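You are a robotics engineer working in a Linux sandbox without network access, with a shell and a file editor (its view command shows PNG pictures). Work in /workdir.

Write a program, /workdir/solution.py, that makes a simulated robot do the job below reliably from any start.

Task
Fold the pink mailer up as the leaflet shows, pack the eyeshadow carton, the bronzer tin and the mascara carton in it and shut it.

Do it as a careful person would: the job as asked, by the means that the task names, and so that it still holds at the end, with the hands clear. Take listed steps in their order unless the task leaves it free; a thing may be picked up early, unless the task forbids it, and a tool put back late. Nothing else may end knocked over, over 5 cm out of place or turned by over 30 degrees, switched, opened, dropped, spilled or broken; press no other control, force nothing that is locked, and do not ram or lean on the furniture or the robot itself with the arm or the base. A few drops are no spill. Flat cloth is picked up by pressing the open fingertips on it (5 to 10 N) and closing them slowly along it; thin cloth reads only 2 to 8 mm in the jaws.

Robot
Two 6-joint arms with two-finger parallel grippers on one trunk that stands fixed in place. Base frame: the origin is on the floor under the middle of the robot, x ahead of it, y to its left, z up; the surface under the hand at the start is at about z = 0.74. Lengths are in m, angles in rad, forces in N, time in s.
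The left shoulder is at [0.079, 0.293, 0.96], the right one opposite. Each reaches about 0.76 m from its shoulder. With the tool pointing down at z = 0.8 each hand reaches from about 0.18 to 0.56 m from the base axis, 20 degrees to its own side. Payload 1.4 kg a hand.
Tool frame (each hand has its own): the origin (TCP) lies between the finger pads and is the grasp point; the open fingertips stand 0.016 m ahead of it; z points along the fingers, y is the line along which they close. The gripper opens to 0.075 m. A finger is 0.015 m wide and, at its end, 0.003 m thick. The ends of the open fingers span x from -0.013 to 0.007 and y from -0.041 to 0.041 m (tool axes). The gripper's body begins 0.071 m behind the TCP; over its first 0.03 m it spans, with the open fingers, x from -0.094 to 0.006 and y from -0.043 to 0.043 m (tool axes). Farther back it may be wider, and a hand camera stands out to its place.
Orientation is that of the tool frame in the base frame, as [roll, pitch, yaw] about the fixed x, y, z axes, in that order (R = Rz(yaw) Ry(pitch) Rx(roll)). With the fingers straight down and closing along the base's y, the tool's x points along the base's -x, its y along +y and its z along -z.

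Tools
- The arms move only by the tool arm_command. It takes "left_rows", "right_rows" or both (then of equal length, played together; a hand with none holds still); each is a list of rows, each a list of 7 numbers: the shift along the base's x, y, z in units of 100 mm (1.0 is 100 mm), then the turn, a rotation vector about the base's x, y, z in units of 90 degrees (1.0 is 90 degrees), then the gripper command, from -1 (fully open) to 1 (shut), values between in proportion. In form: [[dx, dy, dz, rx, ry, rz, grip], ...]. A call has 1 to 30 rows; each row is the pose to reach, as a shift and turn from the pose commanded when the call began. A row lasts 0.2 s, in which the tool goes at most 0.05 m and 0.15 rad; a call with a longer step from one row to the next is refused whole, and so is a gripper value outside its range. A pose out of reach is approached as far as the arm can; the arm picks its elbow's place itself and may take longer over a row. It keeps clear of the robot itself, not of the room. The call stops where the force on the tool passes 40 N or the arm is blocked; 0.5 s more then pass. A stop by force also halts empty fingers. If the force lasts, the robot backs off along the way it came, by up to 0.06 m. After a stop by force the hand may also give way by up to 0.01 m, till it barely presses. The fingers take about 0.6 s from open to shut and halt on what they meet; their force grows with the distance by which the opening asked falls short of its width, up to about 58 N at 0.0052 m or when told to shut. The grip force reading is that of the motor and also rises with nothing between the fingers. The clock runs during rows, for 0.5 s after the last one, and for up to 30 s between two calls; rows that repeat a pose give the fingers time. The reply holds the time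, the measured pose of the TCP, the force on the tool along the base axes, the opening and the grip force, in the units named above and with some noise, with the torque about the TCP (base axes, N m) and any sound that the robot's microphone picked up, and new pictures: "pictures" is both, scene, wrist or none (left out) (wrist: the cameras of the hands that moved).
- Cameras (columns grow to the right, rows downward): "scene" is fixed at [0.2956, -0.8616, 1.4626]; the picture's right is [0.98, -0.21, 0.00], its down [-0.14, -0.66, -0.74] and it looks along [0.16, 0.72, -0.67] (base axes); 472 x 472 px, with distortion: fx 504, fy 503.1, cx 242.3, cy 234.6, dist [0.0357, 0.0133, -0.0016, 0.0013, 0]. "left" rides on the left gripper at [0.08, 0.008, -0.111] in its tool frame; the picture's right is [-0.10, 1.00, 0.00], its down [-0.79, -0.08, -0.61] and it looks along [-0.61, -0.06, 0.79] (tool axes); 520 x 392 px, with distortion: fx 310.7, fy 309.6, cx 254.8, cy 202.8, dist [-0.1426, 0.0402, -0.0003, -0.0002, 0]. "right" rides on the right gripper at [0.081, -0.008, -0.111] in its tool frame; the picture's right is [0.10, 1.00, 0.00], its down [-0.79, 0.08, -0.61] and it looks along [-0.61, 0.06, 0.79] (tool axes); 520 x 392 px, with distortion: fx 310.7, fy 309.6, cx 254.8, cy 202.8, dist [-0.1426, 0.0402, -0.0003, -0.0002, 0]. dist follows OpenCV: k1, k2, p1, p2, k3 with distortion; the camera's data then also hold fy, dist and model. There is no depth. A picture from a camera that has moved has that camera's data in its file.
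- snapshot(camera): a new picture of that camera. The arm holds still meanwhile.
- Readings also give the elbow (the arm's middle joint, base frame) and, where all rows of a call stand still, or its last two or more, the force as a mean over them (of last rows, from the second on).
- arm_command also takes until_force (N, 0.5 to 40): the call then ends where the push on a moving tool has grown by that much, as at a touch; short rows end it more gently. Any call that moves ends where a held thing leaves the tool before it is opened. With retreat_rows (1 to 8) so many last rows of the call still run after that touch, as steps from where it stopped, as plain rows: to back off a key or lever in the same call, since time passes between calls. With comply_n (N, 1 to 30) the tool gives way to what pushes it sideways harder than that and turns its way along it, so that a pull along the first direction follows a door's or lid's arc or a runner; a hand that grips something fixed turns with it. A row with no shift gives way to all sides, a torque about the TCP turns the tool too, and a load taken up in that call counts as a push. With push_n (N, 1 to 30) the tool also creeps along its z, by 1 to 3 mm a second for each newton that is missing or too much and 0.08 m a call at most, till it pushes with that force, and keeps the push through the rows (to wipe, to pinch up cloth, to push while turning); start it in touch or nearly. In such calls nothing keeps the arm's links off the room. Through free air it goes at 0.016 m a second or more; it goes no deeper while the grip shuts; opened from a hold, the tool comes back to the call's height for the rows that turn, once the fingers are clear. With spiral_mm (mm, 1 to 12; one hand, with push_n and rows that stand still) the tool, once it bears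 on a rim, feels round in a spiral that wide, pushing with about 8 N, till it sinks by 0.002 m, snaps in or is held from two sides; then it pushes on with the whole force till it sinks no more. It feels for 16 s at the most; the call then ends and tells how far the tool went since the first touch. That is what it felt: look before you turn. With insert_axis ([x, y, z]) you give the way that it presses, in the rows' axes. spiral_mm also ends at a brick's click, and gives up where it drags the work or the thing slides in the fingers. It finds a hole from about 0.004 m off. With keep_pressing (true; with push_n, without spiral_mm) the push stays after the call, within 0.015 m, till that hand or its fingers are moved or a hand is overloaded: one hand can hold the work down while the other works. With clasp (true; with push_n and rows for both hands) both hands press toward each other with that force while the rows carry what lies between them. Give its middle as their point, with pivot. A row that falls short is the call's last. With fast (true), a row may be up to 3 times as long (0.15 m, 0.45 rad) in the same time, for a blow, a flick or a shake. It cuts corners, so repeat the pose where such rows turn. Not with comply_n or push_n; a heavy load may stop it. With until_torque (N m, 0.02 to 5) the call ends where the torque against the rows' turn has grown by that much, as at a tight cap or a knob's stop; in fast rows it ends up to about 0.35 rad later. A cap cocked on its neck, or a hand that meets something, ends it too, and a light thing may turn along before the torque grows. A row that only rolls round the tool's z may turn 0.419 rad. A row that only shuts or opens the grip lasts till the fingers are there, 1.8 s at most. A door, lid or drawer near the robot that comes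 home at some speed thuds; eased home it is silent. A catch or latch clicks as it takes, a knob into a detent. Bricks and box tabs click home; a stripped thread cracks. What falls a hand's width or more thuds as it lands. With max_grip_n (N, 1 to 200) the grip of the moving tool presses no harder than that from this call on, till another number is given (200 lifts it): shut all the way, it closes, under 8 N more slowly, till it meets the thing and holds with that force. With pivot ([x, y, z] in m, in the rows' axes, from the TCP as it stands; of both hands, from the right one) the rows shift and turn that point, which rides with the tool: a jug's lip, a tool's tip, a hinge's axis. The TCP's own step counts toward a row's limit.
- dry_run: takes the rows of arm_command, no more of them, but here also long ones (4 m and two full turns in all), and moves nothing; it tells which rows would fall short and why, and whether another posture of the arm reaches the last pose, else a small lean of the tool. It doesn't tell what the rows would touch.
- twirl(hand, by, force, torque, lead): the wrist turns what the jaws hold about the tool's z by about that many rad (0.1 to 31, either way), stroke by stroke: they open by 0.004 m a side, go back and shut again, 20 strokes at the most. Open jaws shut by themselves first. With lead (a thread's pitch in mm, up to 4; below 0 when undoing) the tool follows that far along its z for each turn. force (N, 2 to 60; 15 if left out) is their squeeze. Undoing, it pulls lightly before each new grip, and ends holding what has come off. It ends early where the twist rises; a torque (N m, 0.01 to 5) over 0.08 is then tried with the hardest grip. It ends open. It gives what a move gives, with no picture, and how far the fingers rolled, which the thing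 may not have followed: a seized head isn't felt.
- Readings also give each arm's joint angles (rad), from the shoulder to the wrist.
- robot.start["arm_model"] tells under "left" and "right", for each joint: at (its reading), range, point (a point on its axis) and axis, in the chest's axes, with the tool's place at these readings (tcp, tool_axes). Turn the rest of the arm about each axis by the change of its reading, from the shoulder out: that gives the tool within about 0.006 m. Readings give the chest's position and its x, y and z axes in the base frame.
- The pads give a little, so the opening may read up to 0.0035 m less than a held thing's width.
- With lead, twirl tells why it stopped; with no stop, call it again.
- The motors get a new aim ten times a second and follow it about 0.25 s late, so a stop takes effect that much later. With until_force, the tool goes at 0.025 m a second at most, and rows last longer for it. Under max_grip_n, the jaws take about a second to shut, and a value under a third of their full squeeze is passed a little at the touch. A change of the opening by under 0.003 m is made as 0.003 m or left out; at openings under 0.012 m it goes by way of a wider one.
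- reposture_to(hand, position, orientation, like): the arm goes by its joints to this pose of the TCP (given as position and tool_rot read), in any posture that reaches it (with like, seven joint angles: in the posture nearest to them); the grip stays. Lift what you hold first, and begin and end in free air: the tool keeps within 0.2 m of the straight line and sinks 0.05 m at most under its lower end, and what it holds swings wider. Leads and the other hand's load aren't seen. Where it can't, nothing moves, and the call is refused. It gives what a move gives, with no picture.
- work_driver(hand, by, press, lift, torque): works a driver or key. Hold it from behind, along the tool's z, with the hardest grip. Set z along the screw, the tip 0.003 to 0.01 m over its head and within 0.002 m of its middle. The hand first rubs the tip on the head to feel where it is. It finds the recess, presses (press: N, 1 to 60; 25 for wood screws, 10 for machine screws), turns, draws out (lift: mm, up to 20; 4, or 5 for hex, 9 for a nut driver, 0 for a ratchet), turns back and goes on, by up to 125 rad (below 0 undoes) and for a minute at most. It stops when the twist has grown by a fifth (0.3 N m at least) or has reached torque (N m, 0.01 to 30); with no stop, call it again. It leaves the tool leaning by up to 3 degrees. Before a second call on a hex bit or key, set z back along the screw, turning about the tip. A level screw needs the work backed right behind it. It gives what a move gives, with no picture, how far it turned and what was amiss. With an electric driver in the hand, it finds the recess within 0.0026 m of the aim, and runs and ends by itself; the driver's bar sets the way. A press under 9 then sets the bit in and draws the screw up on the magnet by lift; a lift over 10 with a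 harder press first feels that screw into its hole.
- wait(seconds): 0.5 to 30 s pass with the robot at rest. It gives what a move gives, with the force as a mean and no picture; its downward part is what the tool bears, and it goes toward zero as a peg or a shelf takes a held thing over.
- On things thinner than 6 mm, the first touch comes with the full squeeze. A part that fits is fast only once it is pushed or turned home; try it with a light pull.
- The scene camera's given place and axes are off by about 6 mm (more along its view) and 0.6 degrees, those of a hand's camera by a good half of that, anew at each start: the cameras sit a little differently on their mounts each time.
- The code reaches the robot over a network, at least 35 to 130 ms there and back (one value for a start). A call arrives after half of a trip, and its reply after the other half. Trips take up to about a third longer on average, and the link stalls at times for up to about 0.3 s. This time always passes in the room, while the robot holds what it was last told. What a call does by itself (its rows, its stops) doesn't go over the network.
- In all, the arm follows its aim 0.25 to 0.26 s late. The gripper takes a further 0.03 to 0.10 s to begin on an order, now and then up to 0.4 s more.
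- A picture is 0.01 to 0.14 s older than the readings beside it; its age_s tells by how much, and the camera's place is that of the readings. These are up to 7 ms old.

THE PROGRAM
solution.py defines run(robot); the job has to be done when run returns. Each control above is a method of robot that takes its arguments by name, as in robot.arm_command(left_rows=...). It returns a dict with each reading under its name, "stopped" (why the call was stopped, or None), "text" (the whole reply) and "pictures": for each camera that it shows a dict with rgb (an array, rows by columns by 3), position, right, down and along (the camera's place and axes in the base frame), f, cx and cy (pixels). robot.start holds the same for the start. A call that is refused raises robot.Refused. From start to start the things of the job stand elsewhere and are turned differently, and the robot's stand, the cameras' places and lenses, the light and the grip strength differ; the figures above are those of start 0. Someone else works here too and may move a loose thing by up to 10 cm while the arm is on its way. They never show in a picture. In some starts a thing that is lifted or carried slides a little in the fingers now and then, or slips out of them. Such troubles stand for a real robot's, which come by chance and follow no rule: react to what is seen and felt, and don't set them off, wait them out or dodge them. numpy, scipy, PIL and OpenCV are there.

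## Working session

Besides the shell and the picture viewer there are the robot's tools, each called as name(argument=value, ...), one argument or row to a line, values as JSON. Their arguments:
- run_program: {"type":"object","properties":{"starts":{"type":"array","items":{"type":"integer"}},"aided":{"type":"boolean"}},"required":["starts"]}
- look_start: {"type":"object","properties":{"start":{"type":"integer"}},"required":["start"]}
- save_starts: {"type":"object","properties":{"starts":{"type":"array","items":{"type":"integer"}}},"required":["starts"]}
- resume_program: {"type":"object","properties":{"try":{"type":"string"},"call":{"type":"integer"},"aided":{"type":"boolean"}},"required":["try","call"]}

Start 0 reads:
time: 0.0
left_position: [0.3538, 0.1706, 0.954]
left_tool_rot: [-3.131, -0.002, 3.138]
left_force: [-0.3, 0.4, -1.0]
left_wrist_torque: [-0.02, -0.01, -0.04]
left_width: 0.075
left_grasp_force: 0.1
left_joint angles: [0.361, 0.346, 0.0, 1.522, 1.274, 1.56, 0.358]
left_elbow: [0.162, 0.2608, 1.208]
right_position: [0.309, -0.1251, 0.9919]
right_tool_rot: [3.131, 0.002, -3.138]
right_force: [-0.7, -0.4, 0.2]
right_wrist_torque: [0.03, -0.01, 0.0]
right_width: 0.075
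right_grasp_force: 0.0
right_joint angles: [0.534, 0.26, 0.0, 1.484, 1.391, 1.562, 0.531]
right_elbow: [0.135, -0.255, 1.215]
chest position: [-0.0001, -0.0, 0.96]
chest axes: [[1.0, -0.0002, 0.0], [0.0002, 1.0, 0.0], [0.0, 0.0, 1.0]]
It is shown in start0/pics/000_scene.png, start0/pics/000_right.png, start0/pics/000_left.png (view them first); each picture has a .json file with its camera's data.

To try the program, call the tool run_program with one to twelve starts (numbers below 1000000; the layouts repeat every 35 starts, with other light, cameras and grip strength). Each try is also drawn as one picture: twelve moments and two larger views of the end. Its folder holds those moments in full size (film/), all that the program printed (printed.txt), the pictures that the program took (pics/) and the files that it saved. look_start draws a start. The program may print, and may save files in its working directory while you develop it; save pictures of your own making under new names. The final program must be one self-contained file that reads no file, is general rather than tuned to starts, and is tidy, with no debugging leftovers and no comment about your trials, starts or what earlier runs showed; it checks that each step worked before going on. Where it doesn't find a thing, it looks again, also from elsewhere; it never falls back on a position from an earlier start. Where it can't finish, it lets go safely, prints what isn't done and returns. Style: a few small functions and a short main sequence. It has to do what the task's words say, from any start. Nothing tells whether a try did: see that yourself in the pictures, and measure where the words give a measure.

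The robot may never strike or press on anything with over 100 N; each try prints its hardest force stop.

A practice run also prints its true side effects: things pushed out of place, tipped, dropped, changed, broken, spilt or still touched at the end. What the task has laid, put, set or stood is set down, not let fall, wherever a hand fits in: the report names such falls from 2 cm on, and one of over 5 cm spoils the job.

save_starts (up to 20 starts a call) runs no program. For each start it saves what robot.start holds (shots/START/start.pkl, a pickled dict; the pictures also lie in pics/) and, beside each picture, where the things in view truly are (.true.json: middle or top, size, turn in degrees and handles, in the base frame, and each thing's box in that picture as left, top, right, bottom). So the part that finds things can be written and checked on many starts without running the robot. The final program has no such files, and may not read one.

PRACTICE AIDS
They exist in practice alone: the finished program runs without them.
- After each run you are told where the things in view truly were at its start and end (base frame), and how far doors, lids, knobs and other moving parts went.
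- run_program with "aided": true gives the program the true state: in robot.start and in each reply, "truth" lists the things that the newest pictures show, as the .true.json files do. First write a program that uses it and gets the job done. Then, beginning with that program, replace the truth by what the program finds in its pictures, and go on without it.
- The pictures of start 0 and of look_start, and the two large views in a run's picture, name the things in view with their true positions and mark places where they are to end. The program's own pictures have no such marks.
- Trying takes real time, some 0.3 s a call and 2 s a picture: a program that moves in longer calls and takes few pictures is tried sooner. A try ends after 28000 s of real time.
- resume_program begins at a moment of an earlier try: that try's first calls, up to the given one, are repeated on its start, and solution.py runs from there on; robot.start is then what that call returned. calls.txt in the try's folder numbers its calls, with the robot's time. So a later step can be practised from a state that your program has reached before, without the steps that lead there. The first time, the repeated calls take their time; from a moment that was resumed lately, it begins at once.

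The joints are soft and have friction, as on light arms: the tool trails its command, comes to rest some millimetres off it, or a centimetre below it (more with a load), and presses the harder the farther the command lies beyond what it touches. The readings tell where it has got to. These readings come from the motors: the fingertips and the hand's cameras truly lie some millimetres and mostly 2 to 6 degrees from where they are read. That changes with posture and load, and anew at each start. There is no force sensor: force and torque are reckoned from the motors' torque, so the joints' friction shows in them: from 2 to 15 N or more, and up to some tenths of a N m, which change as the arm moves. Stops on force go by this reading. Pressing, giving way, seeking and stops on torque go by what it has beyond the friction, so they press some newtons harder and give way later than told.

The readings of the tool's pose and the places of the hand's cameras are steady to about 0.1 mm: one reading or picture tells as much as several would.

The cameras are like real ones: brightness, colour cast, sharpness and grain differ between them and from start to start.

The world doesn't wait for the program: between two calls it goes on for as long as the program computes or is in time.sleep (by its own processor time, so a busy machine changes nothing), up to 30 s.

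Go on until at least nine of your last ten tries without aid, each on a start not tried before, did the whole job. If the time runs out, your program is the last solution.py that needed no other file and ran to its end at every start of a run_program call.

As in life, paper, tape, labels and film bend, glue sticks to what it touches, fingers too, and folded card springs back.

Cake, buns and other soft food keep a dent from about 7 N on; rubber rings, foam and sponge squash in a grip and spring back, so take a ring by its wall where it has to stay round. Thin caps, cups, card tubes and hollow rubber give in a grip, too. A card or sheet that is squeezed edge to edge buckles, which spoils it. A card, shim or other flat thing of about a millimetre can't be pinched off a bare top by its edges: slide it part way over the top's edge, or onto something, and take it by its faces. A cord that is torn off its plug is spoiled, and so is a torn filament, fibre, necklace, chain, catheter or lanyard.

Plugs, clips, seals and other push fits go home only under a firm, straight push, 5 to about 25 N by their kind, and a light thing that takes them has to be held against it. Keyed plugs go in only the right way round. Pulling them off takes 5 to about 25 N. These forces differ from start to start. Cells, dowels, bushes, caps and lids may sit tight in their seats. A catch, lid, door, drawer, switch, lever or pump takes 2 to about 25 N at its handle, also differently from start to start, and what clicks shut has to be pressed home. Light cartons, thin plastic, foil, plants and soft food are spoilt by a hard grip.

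```bash
cd /workdir; ls -laR . | head -60; cat start0/pics/*.json; nproc; free -g; python3 -c "import cv2, numpy, scipy; print(cv2.__version__, numpy.__version__, scipy.__version__)"
```

```text
.:
total 16
drwxr-xr-x  4 agent agent 4096 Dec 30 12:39 .
drwxr-xr-x 22 root  root  4096 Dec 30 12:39 ..
drwxr-xr-x  2 agent agent 4096 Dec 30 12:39 pics
drwxr-xr-x  3 agent agent 4096 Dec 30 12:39 start0

./pics:
total 8
drwxr-xr-x 2 agent agent 4096 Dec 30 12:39 .
drwxr-xr-x 4 agent agent 4096 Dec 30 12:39 ..

./start0:
total 12
drwxr-xr-x 3 agent agent 4096 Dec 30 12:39 .
drwxr-xr-x 4 agent agent 4096 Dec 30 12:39 ..
drwxr-xr-x 2 agent agent 4096 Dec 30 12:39 pics

./start0/pics:
total 904
drwxr-xr-x 2 agent agent   4096 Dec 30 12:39 .
drwxr-xr-x 3 agent agent   4096 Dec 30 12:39 ..
-rw-r--r-- 1 agent agent    278 Jan  1  1970 000_left.json
-rw-r--r-- 1 agent agent 277611 Jan  1  1970 000_left.png
-rw-r--r-- 1 agent agent    279 Jan  1  1970 000_right.json
-rw-r--r-- 1 agent agent 267012 Jan  1  1970 000_right.png
-rw-r--r-- 1 agent agent    276 Jan  1  1970 000_scene.json
-rw-r--r-- 1 agent agent 355874 Jan  1  1970 000_scene.png
{"position": [0.274, 0.1799, 1.0657], "right": [0.1002, 0.995, -0.0095], "down": [0.7879, -0.0735, 0.6114], "along": [0.6076, -0.0688, -0.7912], "f": 310.7, "cx": 254.8, "cy": 202.8, "fy": 309.6, "dist": [-0.1426, 0.0402, -0.0003, -0.0002, 0], "model": "radial", "age_s": 0.038}{"position": [0.2285, -0.1352, 1.1028], "right": [-0.1014, 0.9948, 0.0114], "down": [0.7847, 0.0729, 0.6155], "along": [0.6114, 0.0713, -0.7881], "f": 310.7, "cx": 254.8, "cy": 202.8, "fy": 309.6, "dist": [-0.1426, 0.0402, -0.0003, -0.0002, 0], "model": "radial", "age_s": 0.041}{"position": [0.2956, -0.8616, 1.4626], "right": [0.977, -0.2133, 0.0], "down": [-0.1434, -0.6567, -0.7404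], "along": [0.1579, 0.7233, -0.6722], "f": 504.0, "cx": 242.3, "cy": 234.6, "fy": 503.1, "dist": [0.0357, 0.0133, -0.0016, 0.0013, 0], "model": "radial", "age_s": 0.025}2
               total        used        free      shared  buff/cache   available
Mem:               3           0           3           0           0           3
Swap:              0           0           0
4.12.0 2.3.5 1.16.1
```

View /workdir/start0/pics/000_scene.png

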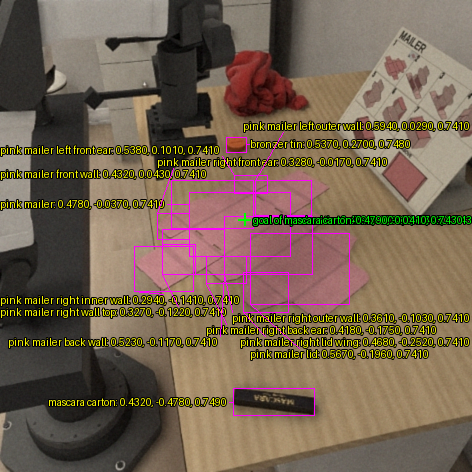

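View /workdir/start0/pics/000_right.png

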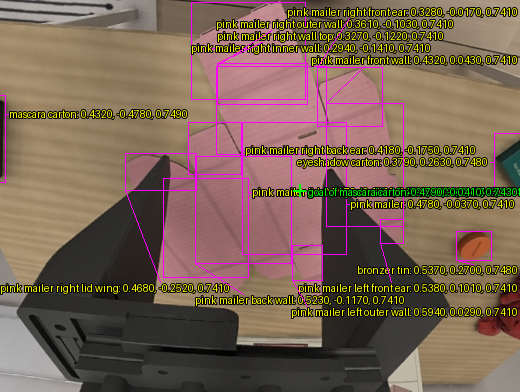

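View /workdir/start0/pics/000_left.png

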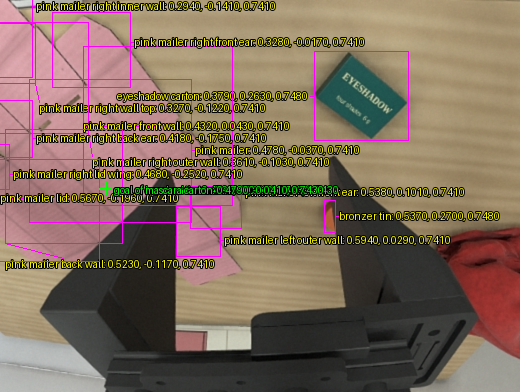

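save_starts(
  starts=[0,1,2,3,4,5,6,7,8,9,10,11,12,13,14,15,16,17,18,19],
)

```text
shots/0: start.pkl, pics/000_scene.true.json, pics/000_right.true.json, pics/000_left.true.json
shots/1: start.pkl, pics/000_scene.true.json, pics/000_right.true.json, pics/000_left.true.json
shots/2: start.pkl, pics/000_scene.true.json, pics/000_right.true.json, pics/000_left.true.json
shots/3: start.pkl, pics/000_scene.true.json, pics/000_right.true.json, pics/000_left.true.json
shots/4: start.pkl, pics/000_scene.true.json, pics/000_right.true.json, pics/000_left.true.json
shots/5: start.pkl, pics/000_scene.true.json, pics/000_right.true.json, pics/000_left.true.json
shots/6: start.pkl, pics/000_scene.true.json, pics/000_right.true.json, pics/000_left.true.json
shots/7: start.pkl, pics/000_scene.true.json, pics/000_right.true.json, pics/000_left.true.json
shots/8: start.pkl, pics/000_scene.true.json, pics/000_right.true.json, pics/000_left.true.json
shots/9: start.pkl, pics/000_scene.true.json, pics/000_right.true.json, pics/000_left.true.json
shots/10: start.pkl, pics/000_scene.true.json, pics/000_right.true.json, pics/000_left.true.json
shots/11: start.pkl, pics/000_scene.true.json, pics/000_right.true.json, pics/000_left.true.json
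shots/12: start.pkl, pics/000_scene.true.json, pics/000_right.true.json, pics/000_left.true.json
shots/13: start.pkl, pics/000_scene.true.json, pics/000_right.true.json, pics/000_left.true.json
shots/14: start.pkl, pics/000_scene.true.json, pics/000_right.true.json, pics/000_left.true.json
shots/15: start.pkl, pics/000_scene.true.json, pics/000_right.true.json, pics/000_left.true.json
shots/16: start.pkl, pics/000_scene.true.json, pics/000_right.true.json, pics/000_left.true.json
shots/17: start.pkl, pics/000_scene.true.json, pics/000_right.true.json, pics/000_left.true.json
shots/18: start.pkl, pics/000_scene.true.json, pics/000_right.true.json, pics/000_left.true.json
shots/19: start.pkl, pics/000_scene.true.json, pics/000_right.true.json, pics/000_left.true.json
```

```bash
cd /workdir; ls -R . | head -80
```

```text
.:
pics
shots
start0

./pics:

./shots:
0
1
10
11
12
13
14
15
16
17
18
19
2
3
4
5
6
7
8
9

./shots/0:
pics
start.pkl

./shots/0/pics:
000_left.json
000_left.png
000_left.true.json
000_right.json
000_right.png
000_right.true.json
000_scene.json
000_scene.png
000_scene.true.json

./shots/1:
pics
start.pkl

./shots/1/pics:
000_left.json
000_left.png
000_left.true.json
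000_right.json
000_right.png
000_right.true.json
000_scene.json
000_scene.png
000_scene.true.json

./shots/10:
pics
start.pkl

./shots/10/pics:
000_left.json
000_left.png
000_left.true.json
000_right.json
000_right.png
000_right.true.json
000_scene.json
000_scene.png
000_scene.true.json

./shots/11:
pics
start.pkl

./shots/11/pics:
000_left.json
```

save_starts(
  starts=[20,21,22,23,24,25,26,27,28,29,30,31,32,33,34],
)

```text
shots/20: start.pkl, pics/000_scene.true.json, pics/000_right.true.json, pics/000_left.true.json
shots/21: start.pkl, pics/000_scene.true.json, pics/000_right.true.json, pics/000_left.true.json
shots/22: start.pkl, pics/000_scene.true.json, pics/000_right.true.json, pics/000_left.true.json
shots/23: start.pkl, pics/000_scene.true.json, pics/000_right.true.json, pics/000_left.true.json
shots/24: start.pkl, pics/000_scene.true.json, pics/000_right.true.json, pics/000_left.true.json
shots/25: start.pkl, pics/000_scene.true.json, pics/000_right.true.json, pics/000_left.true.json
shots/26: start.pkl, pics/000_scene.true.json, pics/000_right.true.json, pics/000_left.true.json
shots/27: start.pkl, pics/000_scene.true.json, pics/000_right.true.json, pics/000_left.true.json
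shots/28: start.pkl, pics/000_scene.true.json, pics/000_right.true.json, pics/000_left.true.json
shots/29: start.pkl, pics/000_scene.true.json, pics/000_right.true.json, pics/000_left.true.json
shots/30: start.pkl, pics/000_scene.true.json, pics/000_right.true.json, pics/000_left.true.json
shots/31: start.pkl, pics/000_scene.true.json, pics/000_right.true.json, pics/000_left.true.json
shots/32: start.pkl, pics/000_scene.true.json, pics/000_right.true.json, pics/000_left.true.json
shots/33: start.pkl, pics/000_scene.true.json, pics/000_right.true.json, pics/000_left.true.json
shots/34: start.pkl, pics/000_scene.true.json, pics/000_right.true.json, pics/000_left.true.json
```

```bash
cd /workdir; cat shots/0/pics/000_scene.true.json; echo; python3 -c "
import pickle
s=pickle.load(open('shots/0/start.pkl','rb'))
for k,v in s.items():
    if k=='pictures':
        for c,p in v.items(): print(c,{a:(b if a!='rgb' else b.shape) for a,b in p.items()})
    else: print(k, v)
"
```

```text
{"time_s": 0.0, "things": [{"name": "pink mailer", "centre": [0.478, -0.037, 0.741], "size": [0.196, 0.113, 0.003], "yaw": -151.0, "tilt": 0, "foot_top_z": [0.74, 0.743], "box": [189, 192, 290, 256]}, {"name": "eyeshadow carton", "centre": [0.379, 0.263, 0.748], "size": [0.078, 0.052, 0.016], "yaw": 55.0, "tilt": 0, "foot_top_z": [0.74, 0.756]}, {"name": "pink mailer inside", "top": [0.479, -0.041, 0.743], "size": [0.152, 0.086], "yaw": -151.0}, {"name": "bronzer tin", "centre": [0.537, 0.27, 0.748], "size": [0.054, 0.054, 0.016], "yaw": 6.0, "tilt": 0, "foot_top_z": [0.74, 0.756], "box": [226, 137, 246, 152]}, {"name": "mascara carton", "centre": [0.432, -0.478, 0.749], "size": [0.125, 0.02, 0.019], "yaw": 160.0, "tilt": 0, "foot_top_z": [0.74, 0.759], "box": [233, 388, 314, 415]}, {"name": "pink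 mailer right inner wall", "centre": [0.294, -0.141, 0.741], "handles": [[0.27, -0.154, 0.741]], "moves": "turns", "axis": [-0.49, 0.87, 0.0], "pivot": [0.324, -0.124, 0.741], "now": -0.0, "shut_open": [90.0, 0.0], "box": [134, 246, 193, 291]}, {"name": "pink mailer right wall top", "centre": [0.327, -0.122, 0.741], "moves": "turns", "axis": [-0.49, 0.87, 0.0], "pivot": [0.33, -0.121, 0.741], "now": -0.0, "shut_open": [90.0, 0.0], "box": [162, 244, 195, 274]}, {"name": "pink mailer right outer wall", "centre": [0.361, -0.103, 0.741], "moves": "turns", "axis": [-0.49, 0.87, 0.0], "pivot": [0.392, -0.086, 0.741], "now": -0.0, "shut_open": [90.0, 0.0], "box": [162, 229, 224, 274]}, {"name": "pink mailer front wall", "centre": [0.432, 0.043, 0.741], "moves": "turns", "axis": [0.87, 0.49, 0.0], "pivot": [0.45, 0.012, 0.741], "now": 0.0, "shut_open": [90.0, 0.0], "box": [171, 180, 253, 228]}, {"name": "pink mailer right back ear", "centre": [0.418, -0.175, 0.741], "handles": [[0.399, -0.181, 0.741]], "moves": "turns", "axis": [-0.49, 0.87, 0.0], "pivot": [0.441, -0.165, 0.741], "now": 0.0, "shut_open": [90.0, 0.0], "box": [206, 256, 246, 283]}, {"name": "pink mailer right front ear", "centre": [0.328, -0.017, 0.741], "handles": [[0.313, -0.03, 0.741]], "moves": "turns", "axis": [-0.49, 0.87, 0.0], "pivot": [0.349, -0.003, 0.741], "now": -0.0, "shut_open": [90.0, 0.0], "box": [157, 213, 189, 239]}, {"name": "pink mailer left front ear", "centre": [0.538, 0.101, 0.741], "handles": [[0.556, 0.107, 0.741]], "moves": "turns", "axis": [0.49, -0.87, 0.0], "pivot": [0.515, 0.09, 0.741], "now": -0.0, "shut_open": [90.0, 0.0], "box": [234, 175, 267, 193]}, {"name": "pink mailer right lid wing", "centre": [0.468, -0.252, 0.741], "handles": [[0.45, -0.274, 0.741]], "moves": "turns", "axis":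 [-0.49, 0.87, 0.0], "pivot": [0.491, -0.237, 0.741], "now": 0.0, "shut_open": [90.0, 0.0], "box": [243, 272, 288, 312]}, {"name": "pink mailer back wall", "centre": [0.523, -0.117, 0.741], "moves": "turns", "axis": [-0.87, -0.49, 0.0], "pivot": [0.505, -0.086, 0.741], "now": -0.0, "shut_open": [90.0, 0.0], "box": [224, 216, 312, 274]}, {"name": "pink mailer left outer wall", "centre": [0.594, 0.029, 0.741], "moves": "turns", "axis": [0.49, -0.87, 0.0], "pivot": [0.563, 0.011, 0.741], "now": -0.0, "shut_open": [90.0, 0.0], "box": [255, 180, 311, 215]}, {"name": "pink mailer lid", "centre": [0.567, -0.196, 0.741], "moves": "turns", "axis": [-0.87, -0.49, 0.0], "pivot": [0.54, -0.148, 0.741], "now": -0.0, "shut_open": [90.0, 0.0], "box": [250, 233, 349, 304]}]}
stopped None
text time: 0.0
left_position: [0.3538, 0.1706, 0.954]
left_tool_rot: [-3.131, -0.002, 3.138]
left_force: [-0.3, 0.4, -1.0]
left_wrist_torque: [-0.02, -0.01, -0.04]
left_width: 0.075
left_grasp_force: 0.1
left_joint angles: [0.361, 0.346, 0.0, 1.522, 1.274, 1.56, 0.358]
left_elbow: [0.162, 0.2608, 1.208]
right_position: [0.309, -0.1251, 0.9919]
right_tool_rot: [3.131, 0.002, -3.138]
right_force: [-0.7, -0.4, 0.2]
right_wrist_torque: [0.03, -0.01, 0.0]
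right_width: 0.075
right_grasp_force: 0.0
right_joint angles: [0.534, 0.26, 0.0, 1.484, 1.391, 1.562, 0.531]
right_elbow: [0.135, -0.255, 1.215]
chest position: [-0.0001, -0.0, 0.96]
chest axes: [[1.0, -0.0002, 0.0], [0.0002, 1.0, 0.0], [0.0, 0.0, 1.0]]
time 0.0
left_position [0.3538, 0.1706, 0.954]
left_tool_rot [-3.131, -0.002, 3.138]
left_force [-0.3, 0.4, -1.0]
left_wrist_torque [-0.02, -0.01, -0.04]
left_width 0.075
left_grasp_force 0.1
left_joint angles [0.361, 0.346, 0.0, 1.522, 1.274, 1.56, 0.358]
left_elbow [0.162, 0.2608, 1.208]
right_position [0.309, -0.1251, 0.9919]
right_tool_rot [3.131, 0.002, -3.138]
right_force [-0.7, -0.4, 0.2]
right_wrist_torque [0.03, -0.01, 0.0]
right_width 0.075
right_grasp_force 0.0
right_joint angles [0.534, 0.26, 0.0, 1.484, 1.391, 1.562, 0.531]
right_elbow [0.135, -0.255, 1.215]
chest position [-0.0001, -0.0, 0.96]
chest axes [[1.0, -0.0002, 0.0], [0.0002, 1.0, 0.0], [0.0, 0.0, 1.0]]
scene {'position': array([ 0.2956, -0.8616,  1.4626]), 'right': array([ 0.977 , -0.2133,  0.    ]), 'down': array([-0.1434, -0.6567, -0.7404]), 'along': array([ 0.1579,  0.7233, -0.6722]), 'f': 504.0, 'cx': 242.3, 'cy': 234.6, 'fy': 503.1, 'dist': array([ 0.0357,  0.0133, -0.0016,  0.0013,  0.    ]), 'model': 'radial', 'age_s': 0.025, 'rgb': (472, 472, 3)}
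right {'position': array([ 0.2285, -0.1352,  1.1028]), 'right': array([-0.1014,  0.9948,  0.0114]), 'down': array([0.7847, 0.0729, 0.6155]), 'along': array([ 0.6114,  0.0713, -0.7881]), 'f': 310.7, 'cx': 254.8, 'cy': 202.8, 'fy': 309.6, 'dist': array([-0.1426,  0.0402, -0.0003, -0.0002,  0.    ]), 'model': 'radial', 'age_s': 0.041, 'rgb': (392, 520, 3)}
left {'position': array([0.274 , 0.1799, 1.0657]), 'right': array([ 0.1002,  0.995 , -0.0095]), 'down': array([ 0.7879, -0.0735,  0.6114]), 'along': array([ 0.6076, -0.0688, -0.7912]), 'f': 310.7, 'cx': 254.8, 'cy': 202.8, 'fy': 309.6, 'dist': array([-0.1426,  0.0402, -0.0003, -0.0002,  0.    ]), 'model': 'radial', 'age_s': 0.038, 'rgb': (392, 520, 3)}
arm_model {'left': {'at': [0.36093, 0.34558, 0.0, 1.52105, 1.27339, 1.56015, 0.35797], 'range': [[-2.58309, 3.01942], [-1.53589, 2.05949], [0.0, 0.0], [0.03491, 3.05433], [-1.53589, 1.53589], [0.03491, 3.10669], [-2.05949, 2.05949]], 'point': [[0.06, 0.3, -0.0409], [0.0787, 0.2929, 0.0], [0.0787, 0.2929, 0.0], [0.1624, 0.2613, 0.2484], [0.398, 0.1724, 0.2343], [0.4351, 0.1584, 0.1604], [0.398, 0.172, 0.125]], 'axis': [[0.0, 0.0, -1.0], [0.3532, 0.9356, 0.0], [0.0, 0.0, 0.0], [0.3532, 0.9356, 0.0], [0.3532, 0.9356, 0.0], [0.9356, -0.3532, 0.0015], [0.0024, 0.0106, 0.9999]], 'slides': [False, False, False, False, False, False, False], 'tcp': [0.3537, 0.1707, -0.0059], 'tool_axes': [[-1.0, 0.0031, 0.0024], [0.0031, 0.9999, -0.0106], [-0.0024, -0.0106, -0.9999]]}, 'right': {'at': [0.53494, 0.25953, 0.0, 1.48336, 1.3912, 1.56294, 0.53145], 'range': [[-2.58309, 3.01942], [-1.53589, 2.05949], [0.0, 0.0], [0.03491, 3.05433], [-1.53589, 1.53589], [0.03491, 3.10669], [-2.05949, 2.05949]], 'point': [[0.06, -0.3, -0.0409], [0.0772, -0.2898, 0.0], [0.0772, -0.2898, 0.0], [0.1355, -0.2552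, 0.2552], [0.352, -0.127, 0.2723], [0.3865, -0.1066, 0.1986], [0.3526, -0.1263, 0.163]], 'axis': [[0.0, 0.0, 1.0], [-0.5097, 0.8603, 0.0], [0.0, 0.0, 0.0], [-0.5097, 0.8603, 0.0], [-0.5097, 0.8603, 0.0], [-0.8603, -0.5097, -0.0076], [0.0025, 0.0107, -0.9999]], 'slides': [False, False, False, False, False, False, False], 'tcp': [0.3089, -0.1251, 0.0319], 'tool_axes': [[-1.0, -0.0035, -0.0025], [-0.0036, 0.9999, 0.0107], [0.0025, 0.0107, -0.9999]]}}
```

```bash
cd /workdir; mkdir -p tmp; cat > mont.py <<'EOF'
import sys, cv2, numpy as np
def mont(paths, out, cols=3, scale=1.0, labels=None):
    ims=[cv2.imread(p) if isinstance(p,str) else p for p in paths]
    ims=[cv2.resize(i,None,fx=scale,fy=scale,interpolation=cv2.INTER_CUBIC if scale>1 else cv2.INTER_AREA) for i in ims]
    h=max(i.shape[0] for i in ims); w=max(i.shape[1] for i in ims)
    rows=(len(ims)+cols-1)//cols
    M=np.zeros((rows*h,cols*w,3),np.uint8)
    for k,i in enumerate(ims):
        r,c=divmod(k,cols)
        M[r*h:r*h+i.shape[0],c*w:c*w+i.shape[1]]=i
        lab = labels[k] if labels else (paths[k].split('/')[-1][:-4] if isinstance(paths[k],str) else str(k))
        cv2.putText(M,str(lab),(c*w+4,r*h+14),cv2.FONT_HERSHEY_SIMPLEX,0.45,(0,255,255),1,cv2.LINE_AA)
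    cv2.imwrite(out,M)
if __name__=='__main__':
    mont(sys.argv[4:],sys.argv[1],int(sys.argv[2]),float(sys.argv[3]))
EOF
python3 -c "
from mont import *
mont([f'shots/{i}/pics/000_scene.png' for i in range(12)],'tmp/a.png',4,1.0,labels=list(range(12)))
mont(['shots/0/pics/000_scene.png'],'tmp/b.png',1,3.0)
"
```

```text
(no output)
```

View /workdir/tmp/a.png

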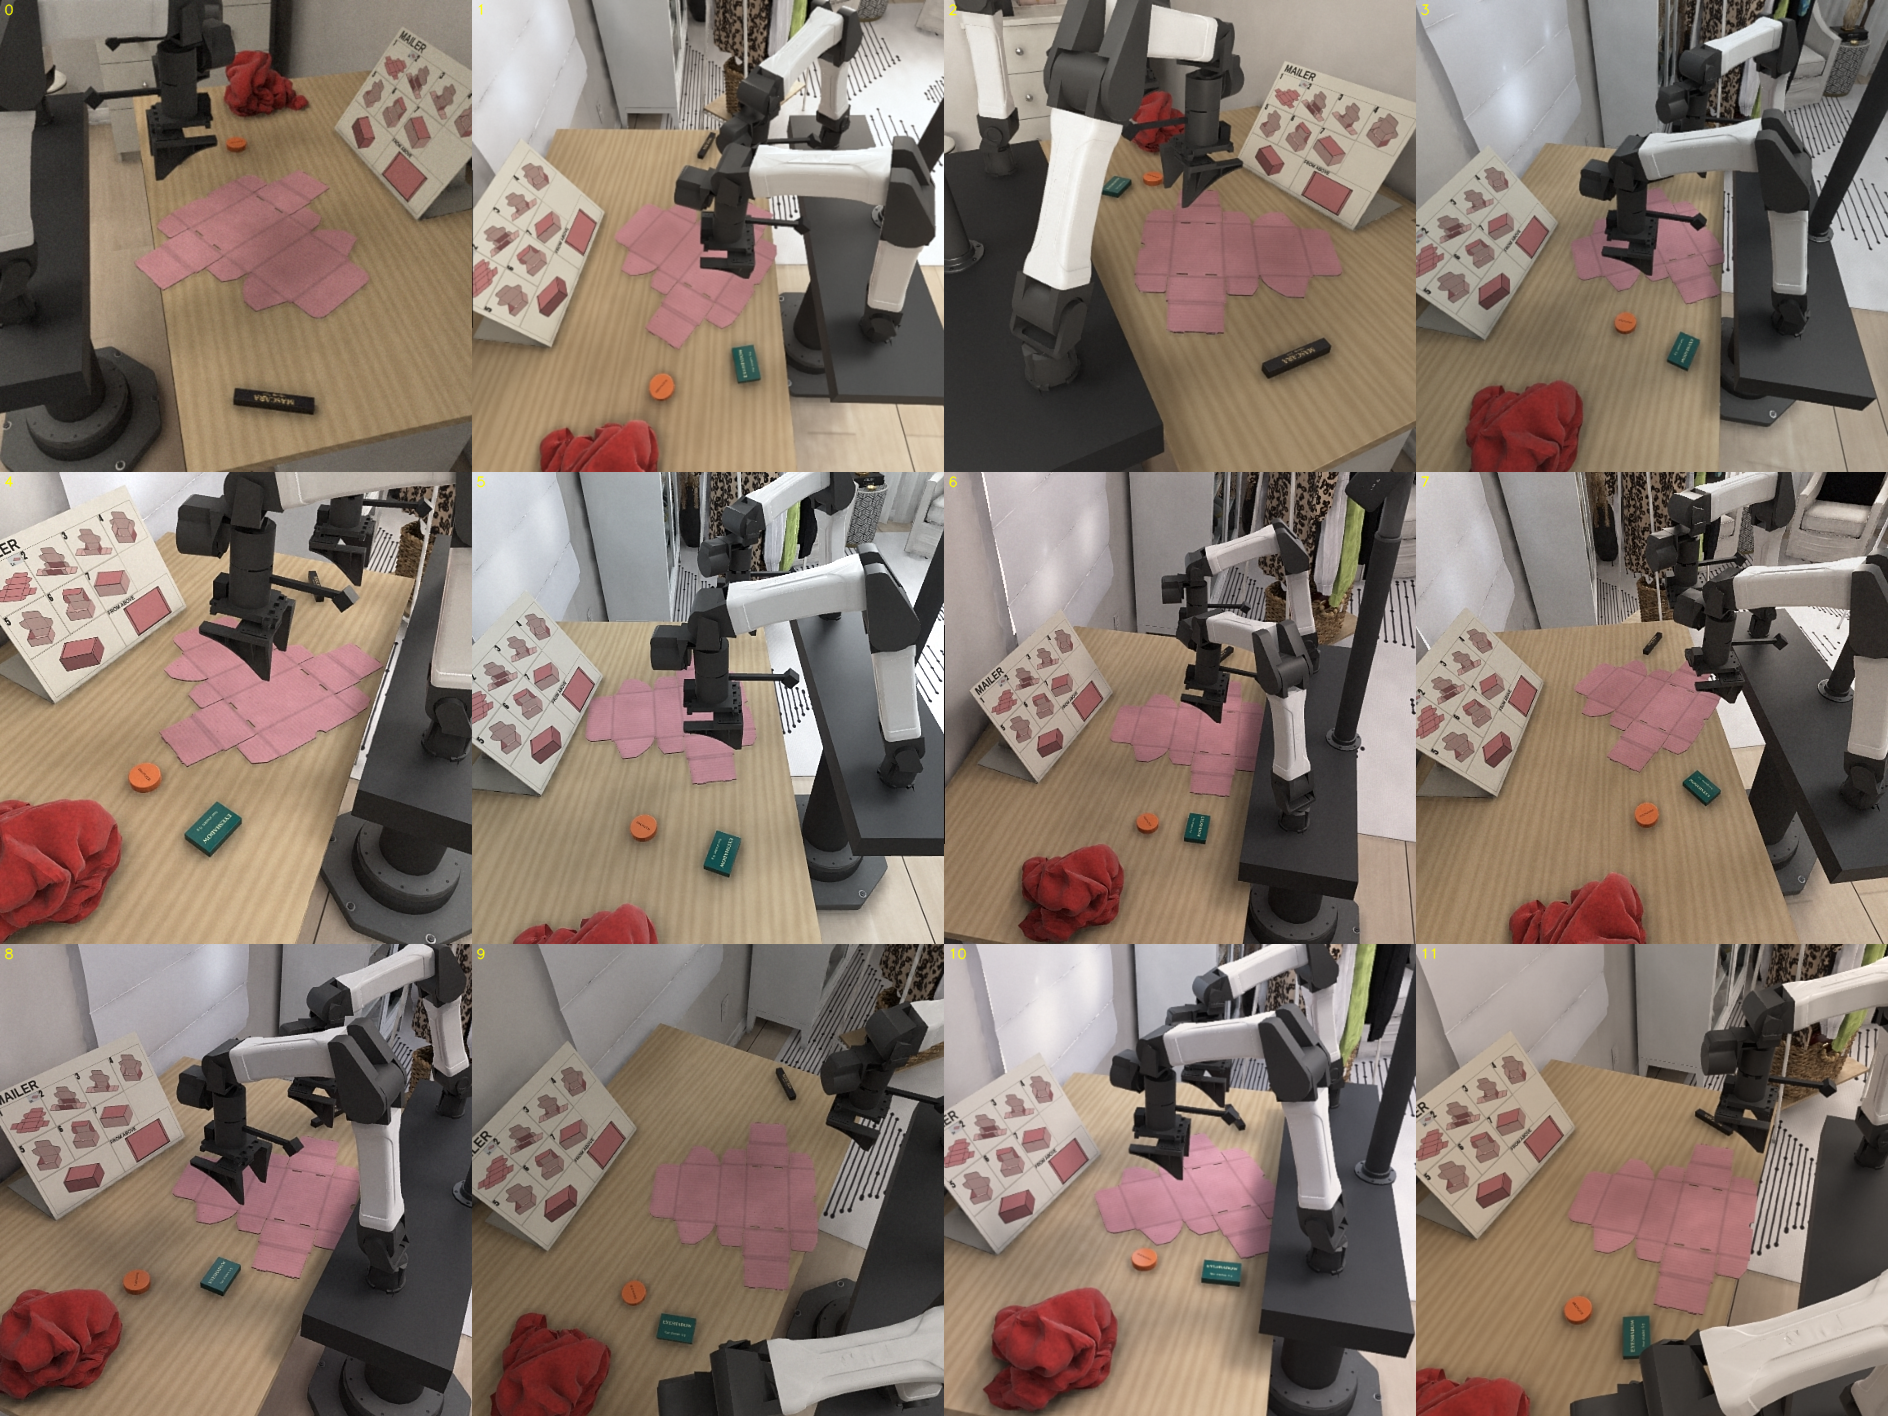

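View /workdir/tmp/b.png

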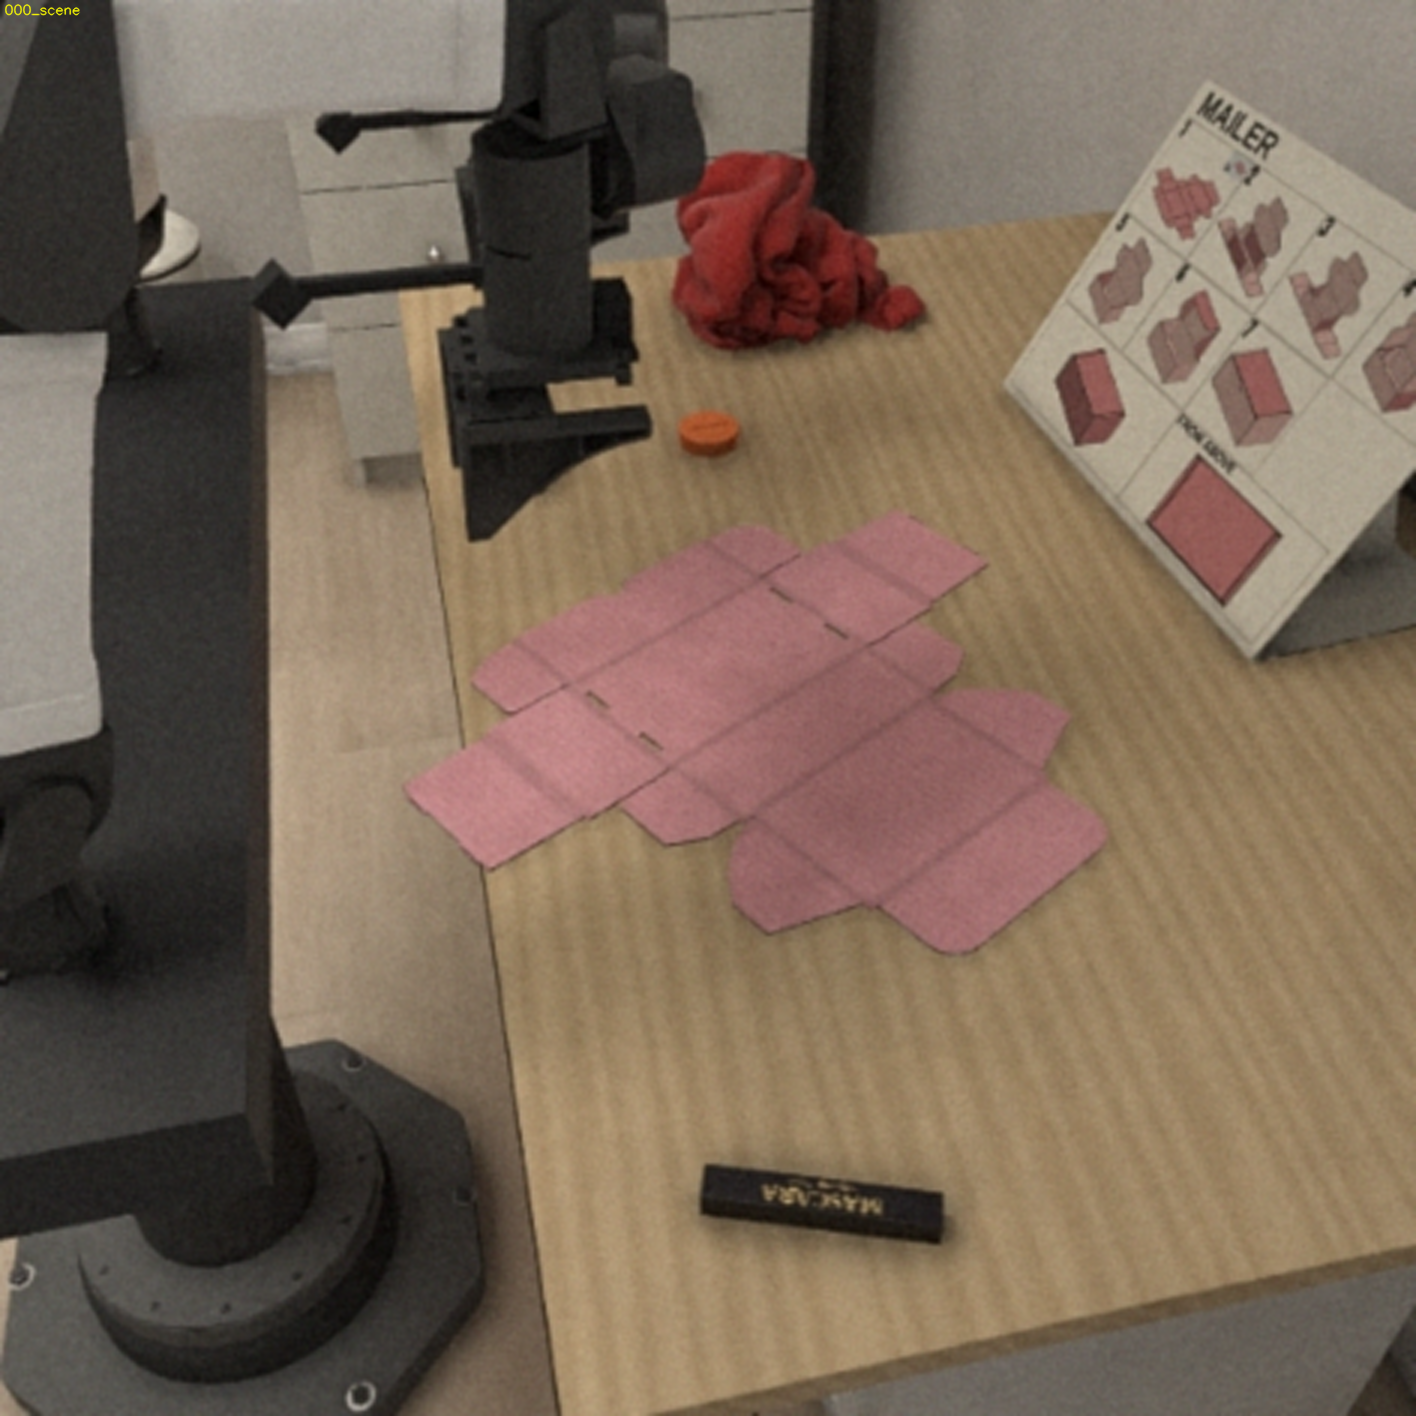

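```bash
cd /workdir; cat > stat.py <<'EOF'
import json,pickle,numpy as np
names=set()
for i in range(35):
    T={}
    for c in ['scene','left','right']:
        for t in json.load(open(f'shots/{i}/pics/000_{c}.true.json'))['things']:
            T[t['name']]=t; names.add(t['name'])
    s=pickle.load(open(f'shots/{i}/start.pkl','rb'))
    m=T['pink mailer']
    def f(n):
        t=T.get(n)
        return '-' if not t else f"({t['centre'][0]:.3f},{t['centre'][1]:.3f},{t['yaw']:.0f})"
    print(i, m['centre'],m['size'],m['yaw'], f('eyeshadow carton'),f('bronzer tin'),f('mascara carton'), s['scene']['position'] if 'scene' in s else s['pictures']['scene']['position'])
print(names)
EOF
mv stat.py st.py; python3 st.py
```

```text
0 [0.478, -0.037, 0.741] [0.196, 0.113, 0.003] -151.0 (0.379,0.263,55) (0.537,0.270,6) (0.432,-0.478,160) [ 0.2956 -0.8616  1.4626]
1 [0.399, 0.072, 0.741] [0.196, 0.113, 0.003] -122.0 (0.328,0.341,-81) (0.516,0.394,-129) (0.434,-0.413,70) [0.3965 0.6334 1.6385]
2 [0.412, -0.009, 0.741] [0.196, 0.113, 0.003] -116.0 (0.324,0.308,45) (0.429,0.309,126) (0.431,-0.353,-179) [ 0.0633 -0.7157  1.3601]
3 [0.345, -0.035, 0.741] [0.196, 0.113, 0.003] -63.0 (0.272,0.340,72) (0.422,0.288,-6) (0.430,-0.327,34) [0.2889 0.7346 1.5242]
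4 [0.365, 0.172, 0.741] [0.196, 0.113, 0.003] -123.0 (0.357,0.506,74) (0.507,0.459,153) (0.415,-0.259,117) [0.1414 0.9041 1.4482]
5 [0.442, -0.018, 0.741] [0.196, 0.113, 0.003] -83.0 (0.399,0.402,70) (0.559,0.346,148) (0.457,-0.338,53) [0.428  0.7944 1.5063]
6 [0.288, -0.096, 0.741] [0.196, 0.113, 0.003] -86.0 (0.281,0.271,91) (0.402,0.280,133) (0.337,-0.458,-115) [0.1204 1.2702 1.9528]
7 [0.378, -0.119, 0.741] [0.196, 0.113, 0.003] -127.0 (0.341,0.176,-56) (0.480,0.230,20) (0.385,-0.444,-122) [0.5022 0.6298 1.4871]
8 [0.314, 0.037, 0.741] [0.196, 0.113, 0.003] -81.0 (0.369,0.340,-91) (0.514,0.428,117) (0.369,-0.313,67) [-0.0052  0.996   1.6254]
9 [0.428, -0.028, 0.741] [0.196, 0.113, 0.003] -68.0 (0.478,0.372,-162) (0.603,0.346,-40) (0.531,-0.422,132) [0.3013 0.5347 1.7212]
10 [0.299, -0.03, 0.741] [0.196, 0.113, 0.003] -59.0 (0.251,0.263,-176) (0.416,0.258,-20) (0.306,-0.363,117) [0.1718 1.0569 1.5898]
11 [0.401, -0.114, 0.741] [0.196, 0.113, 0.003] -86.0 (0.440,0.213,-69) (0.569,0.196,148) (0.445,-0.450,-27) [0.2816 0.5858 1.622 ]
12 [0.461, 0.094, 0.741] [0.196, 0.113, 0.003] -121.0 (0.432,0.375,144) (0.587,0.409,60) (0.447,-0.389,-178) [ 0.5106 -0.7811  1.5422]
13 [0.351, 0.12, 0.741] [0.196, 0.113, 0.003] -104.0 (0.289,0.372,-175) (0.513,0.337,104) (0.424,-0.390,-120) [0.0956 0.9639 1.78  ]
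14 [0.406, -0.066, 0.741] [0.196, 0.113, 0.003] -113.0 (0.395,0.235,113) (0.526,0.260,-127) (0.403,-0.422,177) [0.3584 0.5986 1.5551]
15 [0.317, -0.014, 0.741] [0.196, 0.113, 0.003] -154.0 (0.249,0.218,-65) (0.459,0.250,127) (0.346,-0.503,-103) [ 0.2233 -0.8751  1.4739]
16 [0.329, -0.028, 0.741] [0.196, 0.113, 0.003] -77.0 (0.259,0.306,174) (0.431,0.300,150) (0.296,-0.439,-146) [0.0396 0.6597 1.5483]
17 [0.4, -0.043, 0.741] [0.196, 0.113, 0.003] -40.0 (0.323,0.347,-128) (0.489,0.441,24) (0.379,-0.386,5) [0.5157 0.8901 1.3744]
18 [0.393, -0.015, 0.741] [0.196, 0.113, 0.003] -125.0 (0.398,0.263,-1) (0.447,0.346,-174) (0.446,-0.471,149) [0.4121 0.5411 1.6036]
19 [0.379, -0.035, 0.741] [0.196, 0.113, 0.003] -87.0 (0.289,0.272,73) (0.400,0.297,-75) (0.331,-0.357,-54) [0.0108 1.0092 1.558 ]
20 [0.342, 0.08, 0.741] [0.196, 0.113, 0.003] -115.0 (0.313,0.439,-1) (0.427,0.421,-91) (0.341,-0.335,-85) [-0.151   1.1433  2.1678]
21 [0.437, -0.051, 0.741] [0.196, 0.113, 0.003] -79.0 (0.389,0.293,50) (0.595,0.341,114) (0.472,-0.388,128) [0.3623 0.5862 1.6582]
22 [0.444, 0.065, 0.741] [0.196, 0.113, 0.003] -110.0 (0.322,0.368,-49) (0.455,0.416,-105) (0.483,-0.387,154) [0.1841 1.0572 1.6859]
23 [0.367, -0.064, 0.741] [0.196, 0.113, 0.003] -76.0 (0.366,0.249,85) (0.454,0.273,-16) (0.457,-0.407,-5) [0.1083 0.936  2.2289]
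24 [0.324, -0.085, 0.741] [0.196, 0.113, 0.003] -91.0 (0.242,0.227,122) (0.369,0.342,-96) (0.388,-0.487,164) [ 0.0429 -0.7578  1.4786]
25 [0.286, -0.059, 0.741] [0.196, 0.113, 0.003] -74.0 (0.325,0.337,-82) (0.464,0.262,4) (0.375,-0.383,-95) [0.1992 0.6523 1.5192]
26 [0.42, -0.042, 0.741] [0.196, 0.113, 0.003] -83.0 (0.372,0.285,143) (0.541,0.314,-142) (0.529,-0.412,117) [ 0.1276 -1.0424  1.645 ]
27 [0.319, 0.083, 0.741] [0.196, 0.113, 0.003] -117.0 (0.319,0.452,143) (0.367,0.349,9) (0.358,-0.285,-126) [0.3112 0.7379 1.6237]
28 [0.436, 0.051, 0.741] [0.196, 0.113, 0.003] -71.0 (0.464,0.358,-176) (0.614,0.320,-93) (0.455,-0.322,-159) [ 0.2937 -0.5686  1.5984]
29 [0.442, -0.048, 0.741] [0.196, 0.113, 0.003] -75.0 (0.474,0.254,11) (0.592,0.225,-47) (0.474,-0.431,-8) [ 0.3173 -0.7326  1.5353]
30 [0.421, -0.061, 0.741] [0.196, 0.113, 0.003] -76.0 (0.419,0.302,112) (0.551,0.279,45) (0.447,-0.416,12) [0.3551 0.9141 1.7853]
31 [0.438, -0.15, 0.741] [0.196, 0.113, 0.003] -103.0 (0.371,0.277,-73) (0.547,0.261,-26) (0.435,-0.456,-31) [0.2955 0.7366 1.4076]
32 [0.354, -0.091, 0.741] [0.196, 0.113, 0.003] -111.0 (0.350,0.296,-134) (0.448,0.203,-80) (0.411,-0.478,83) [ 0.0338 -0.8432  1.3683]
33 [0.415, -0.119, 0.741] [0.196, 0.113, 0.003] -126.0 (0.335,0.229,-112) (0.488,0.346,-6) (0.398,-0.414,123) [ 0.107  -0.6951  1.4743]
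34 [0.42, 0.022, 0.741] [0.196, 0.113, 0.003] -60.0 (0.322,0.326,104) (0.539,0.376,56) (0.478,-0.352,136) [ 0.2673 -0.9858  1.6984]
{'eyeshadow carton', 'pink mailer right lid wing', 'pink mailer left back ear', 'pink mailer', 'pink mailer back wall', 'pink mailer lid', 'pink mailer left lid wing', 'bronzer tin', 'mascara carton', 'pink mailer left outer wall', 'pink mailer front wall', 'pink mailer right inner wall', 'pink mailer right back ear', 'pink mailer left front ear', 'pink mailer inside', 'pink mailer right wall top', 'pink mailer left wall top', 'pink mailer right front ear', 'pink mailer left inner wall', 'pink mailer right outer wall'}
```

```bash
cd /workdir; python3 -c "
from mont import *
mont([f'shots/{i}/pics/000_scene.png' for i in range(12,24)],'tmp/a.png',4,1.0,labels=list(range(12,24)))
im=cv2.imread('shots/2/pics/000_scene.png')[50:240,290:472]
im2=cv2.imread('shots/4/pics/000_scene.png')[0:240,0:200]
mont([im,im2],'tmp/b.png',2,4.5)
"
python3 - <<'EOF'
import json
T={}
for i in [9]:
  for c in ['scene','left','right']:
    for t in json.load(open(f'/workdir/shots/{i}/pics/000_{c}.true.json'))['things']:
        T[t['name']]=t
for t in T.values(): print(t)
EOF
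```

```text
{'name': 'pink mailer', 'centre': [0.428, -0.028, 0.741], 'size': [0.196, 0.113, 0.003], 'yaw': -68.0, 'tilt': 0, 'foot_top_z': [0.74, 0.743], 'box': [235, 134, 376, 220]}
{'name': 'eyeshadow carton', 'centre': [0.478, 0.372, 0.748], 'size': [0.078, 0.052, 0.016], 'yaw': -162.0, 'tilt': 0, 'foot_top_z': [0.74, 0.756], 'box': [497, 220, 532, 259]}
{'name': 'pink mailer inside', 'top': [0.432, -0.027, 0.743], 'size': [0.152, 0.086], 'yaw': -68.0}
{'name': 'bronzer tin', 'centre': [0.603, 0.346, 0.748], 'size': [0.054, 0.054, 0.016], 'yaw': -40.0, 'tilt': 0, 'foot_top_z': [0.74, 0.756], 'box': [454, 271, 485, 295]}
{'name': 'mascara carton', 'centre': [0.531, -0.422, 0.749], 'size': [0.125, 0.02, 0.019], 'yaw': 132.0, 'tilt': 0, 'foot_top_z': [0.74, 0.759], 'box': [43, 179, 94, 224]}
{'name': 'pink mailer front wall', 'centre': [0.343, -0.063, 0.741], 'moves': 'turns', 'axis': [-0.37, 0.93, 0.0], 'pivot': [0.376, -0.05, 0.741], 'now': 0.0, 'shut_open': [90.0, 0.0], 'box': [221, 83, 372, 163]}
{'name': 'pink mailer right front ear', 'centre': [0.389, -0.174, 0.741], 'handles': [[0.4, -0.19, 0.741]], 'moves': 'turns', 'axis': [-0.93, -0.37, 0.0], 'pivot': [0.378, -0.151, 0.741], 'now': -0.0, 'shut_open': [90.0, 0.0], 'box': [190, 118, 236, 166]}
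{'name': 'pink mailer left front ear', 'centre': [0.3, 0.049, 0.741], 'handles': [[0.296, 0.069, 0.741]], 'moves': 'turns', 'axis': [0.93, 0.37, 0.0], 'pivot': [0.307, 0.025, 0.741], 'now': -0.0, 'shut_open': [90.0, 0.0], 'box': [368, 83, 412, 136]}
{'name': 'pink mailer right outer wall', 'centre': [0.478, -0.153, 0.741], 'moves': 'turns', 'axis': [-0.93, -0.37, 0.0], 'pivot': [0.465, -0.12, 0.741], 'now': -0.0, 'shut_open': [90.0, 0.0], 'box': [189, 161, 254, 227]}
{'name': 'pink mailer left outer wall', 'centre': [0.378, 0.096, 0.741], 'moves': 'turns', 'axis': [0.93, 0.37, 0.0], 'pivot': [0.392, 0.063, 0.741], 'now': -0.0, 'shut_open': [90.0, 0.0], 'box': [373, 123, 429, 201]}
{'name': 'pink mailer right wall top', 'centre': [0.493, -0.189, 0.741], 'moves': 'turns', 'axis': [-0.93, -0.37, 0.0], 'pivot': [0.492, -0.186, 0.741], 'now': 0.0, 'shut_open': [90.0, 0.0], 'box': [186, 173, 213, 225]}
{'name': 'pink mailer left wall top', 'centre': [0.364, 0.132, 0.741], 'moves': 'turns', 'axis': [0.93, 0.37, 0.0], 'pivot': [0.365, 0.129, 0.741], 'now': 0.0, 'shut_open': [90.0, 0.0], 'box': [421, 127, 433, 192]}
{'name': 'pink mailer right inner wall', 'centre': [0.507, -0.224, 0.741], 'handles': [[0.517, -0.25, 0.741]], 'moves': 'turns', 'axis': [-0.93, -0.37, 0.0], 'pivot': [0.494, -0.192, 0.741], 'now': 0.0, 'shut_open': [90.0, 0.0], 'box': [147, 174, 209, 230]}
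{'name': 'pink mailer back wall', 'centre': [0.514, 0.006, 0.741], 'moves': 'turns', 'axis': [0.37, -0.93, 0.0], 'pivot': [0.481, -0.007, 0.741], 'now': -0.0, 'shut_open': [90.0, 0.0], 'box': [256, 201, 374, 249]}
{'name': 'pink mailer left inner wall', 'centre': [0.35, 0.167, 0.741], 'handles': [[0.34, 0.193, 0.741]], 'moves': 'turns', 'axis': [0.93, 0.37, 0.0], 'pivot': [0.363, 0.135, 0.741], 'now': 0.0, 'shut_open': [90.0, 0.0], 'box': [425, 117, 485, 191]}
{'name': 'pink mailer right back ear', 'centre': [0.557, -0.106, 0.741], 'handles': [[0.561, -0.125, 0.741]], 'moves': 'turns', 'axis': [-0.93, -0.37, 0.0], 'pivot': [0.55, -0.082, 0.741], 'now': 0.0, 'shut_open': [90.0, 0.0], 'box': [227, 221, 265, 250]}
```

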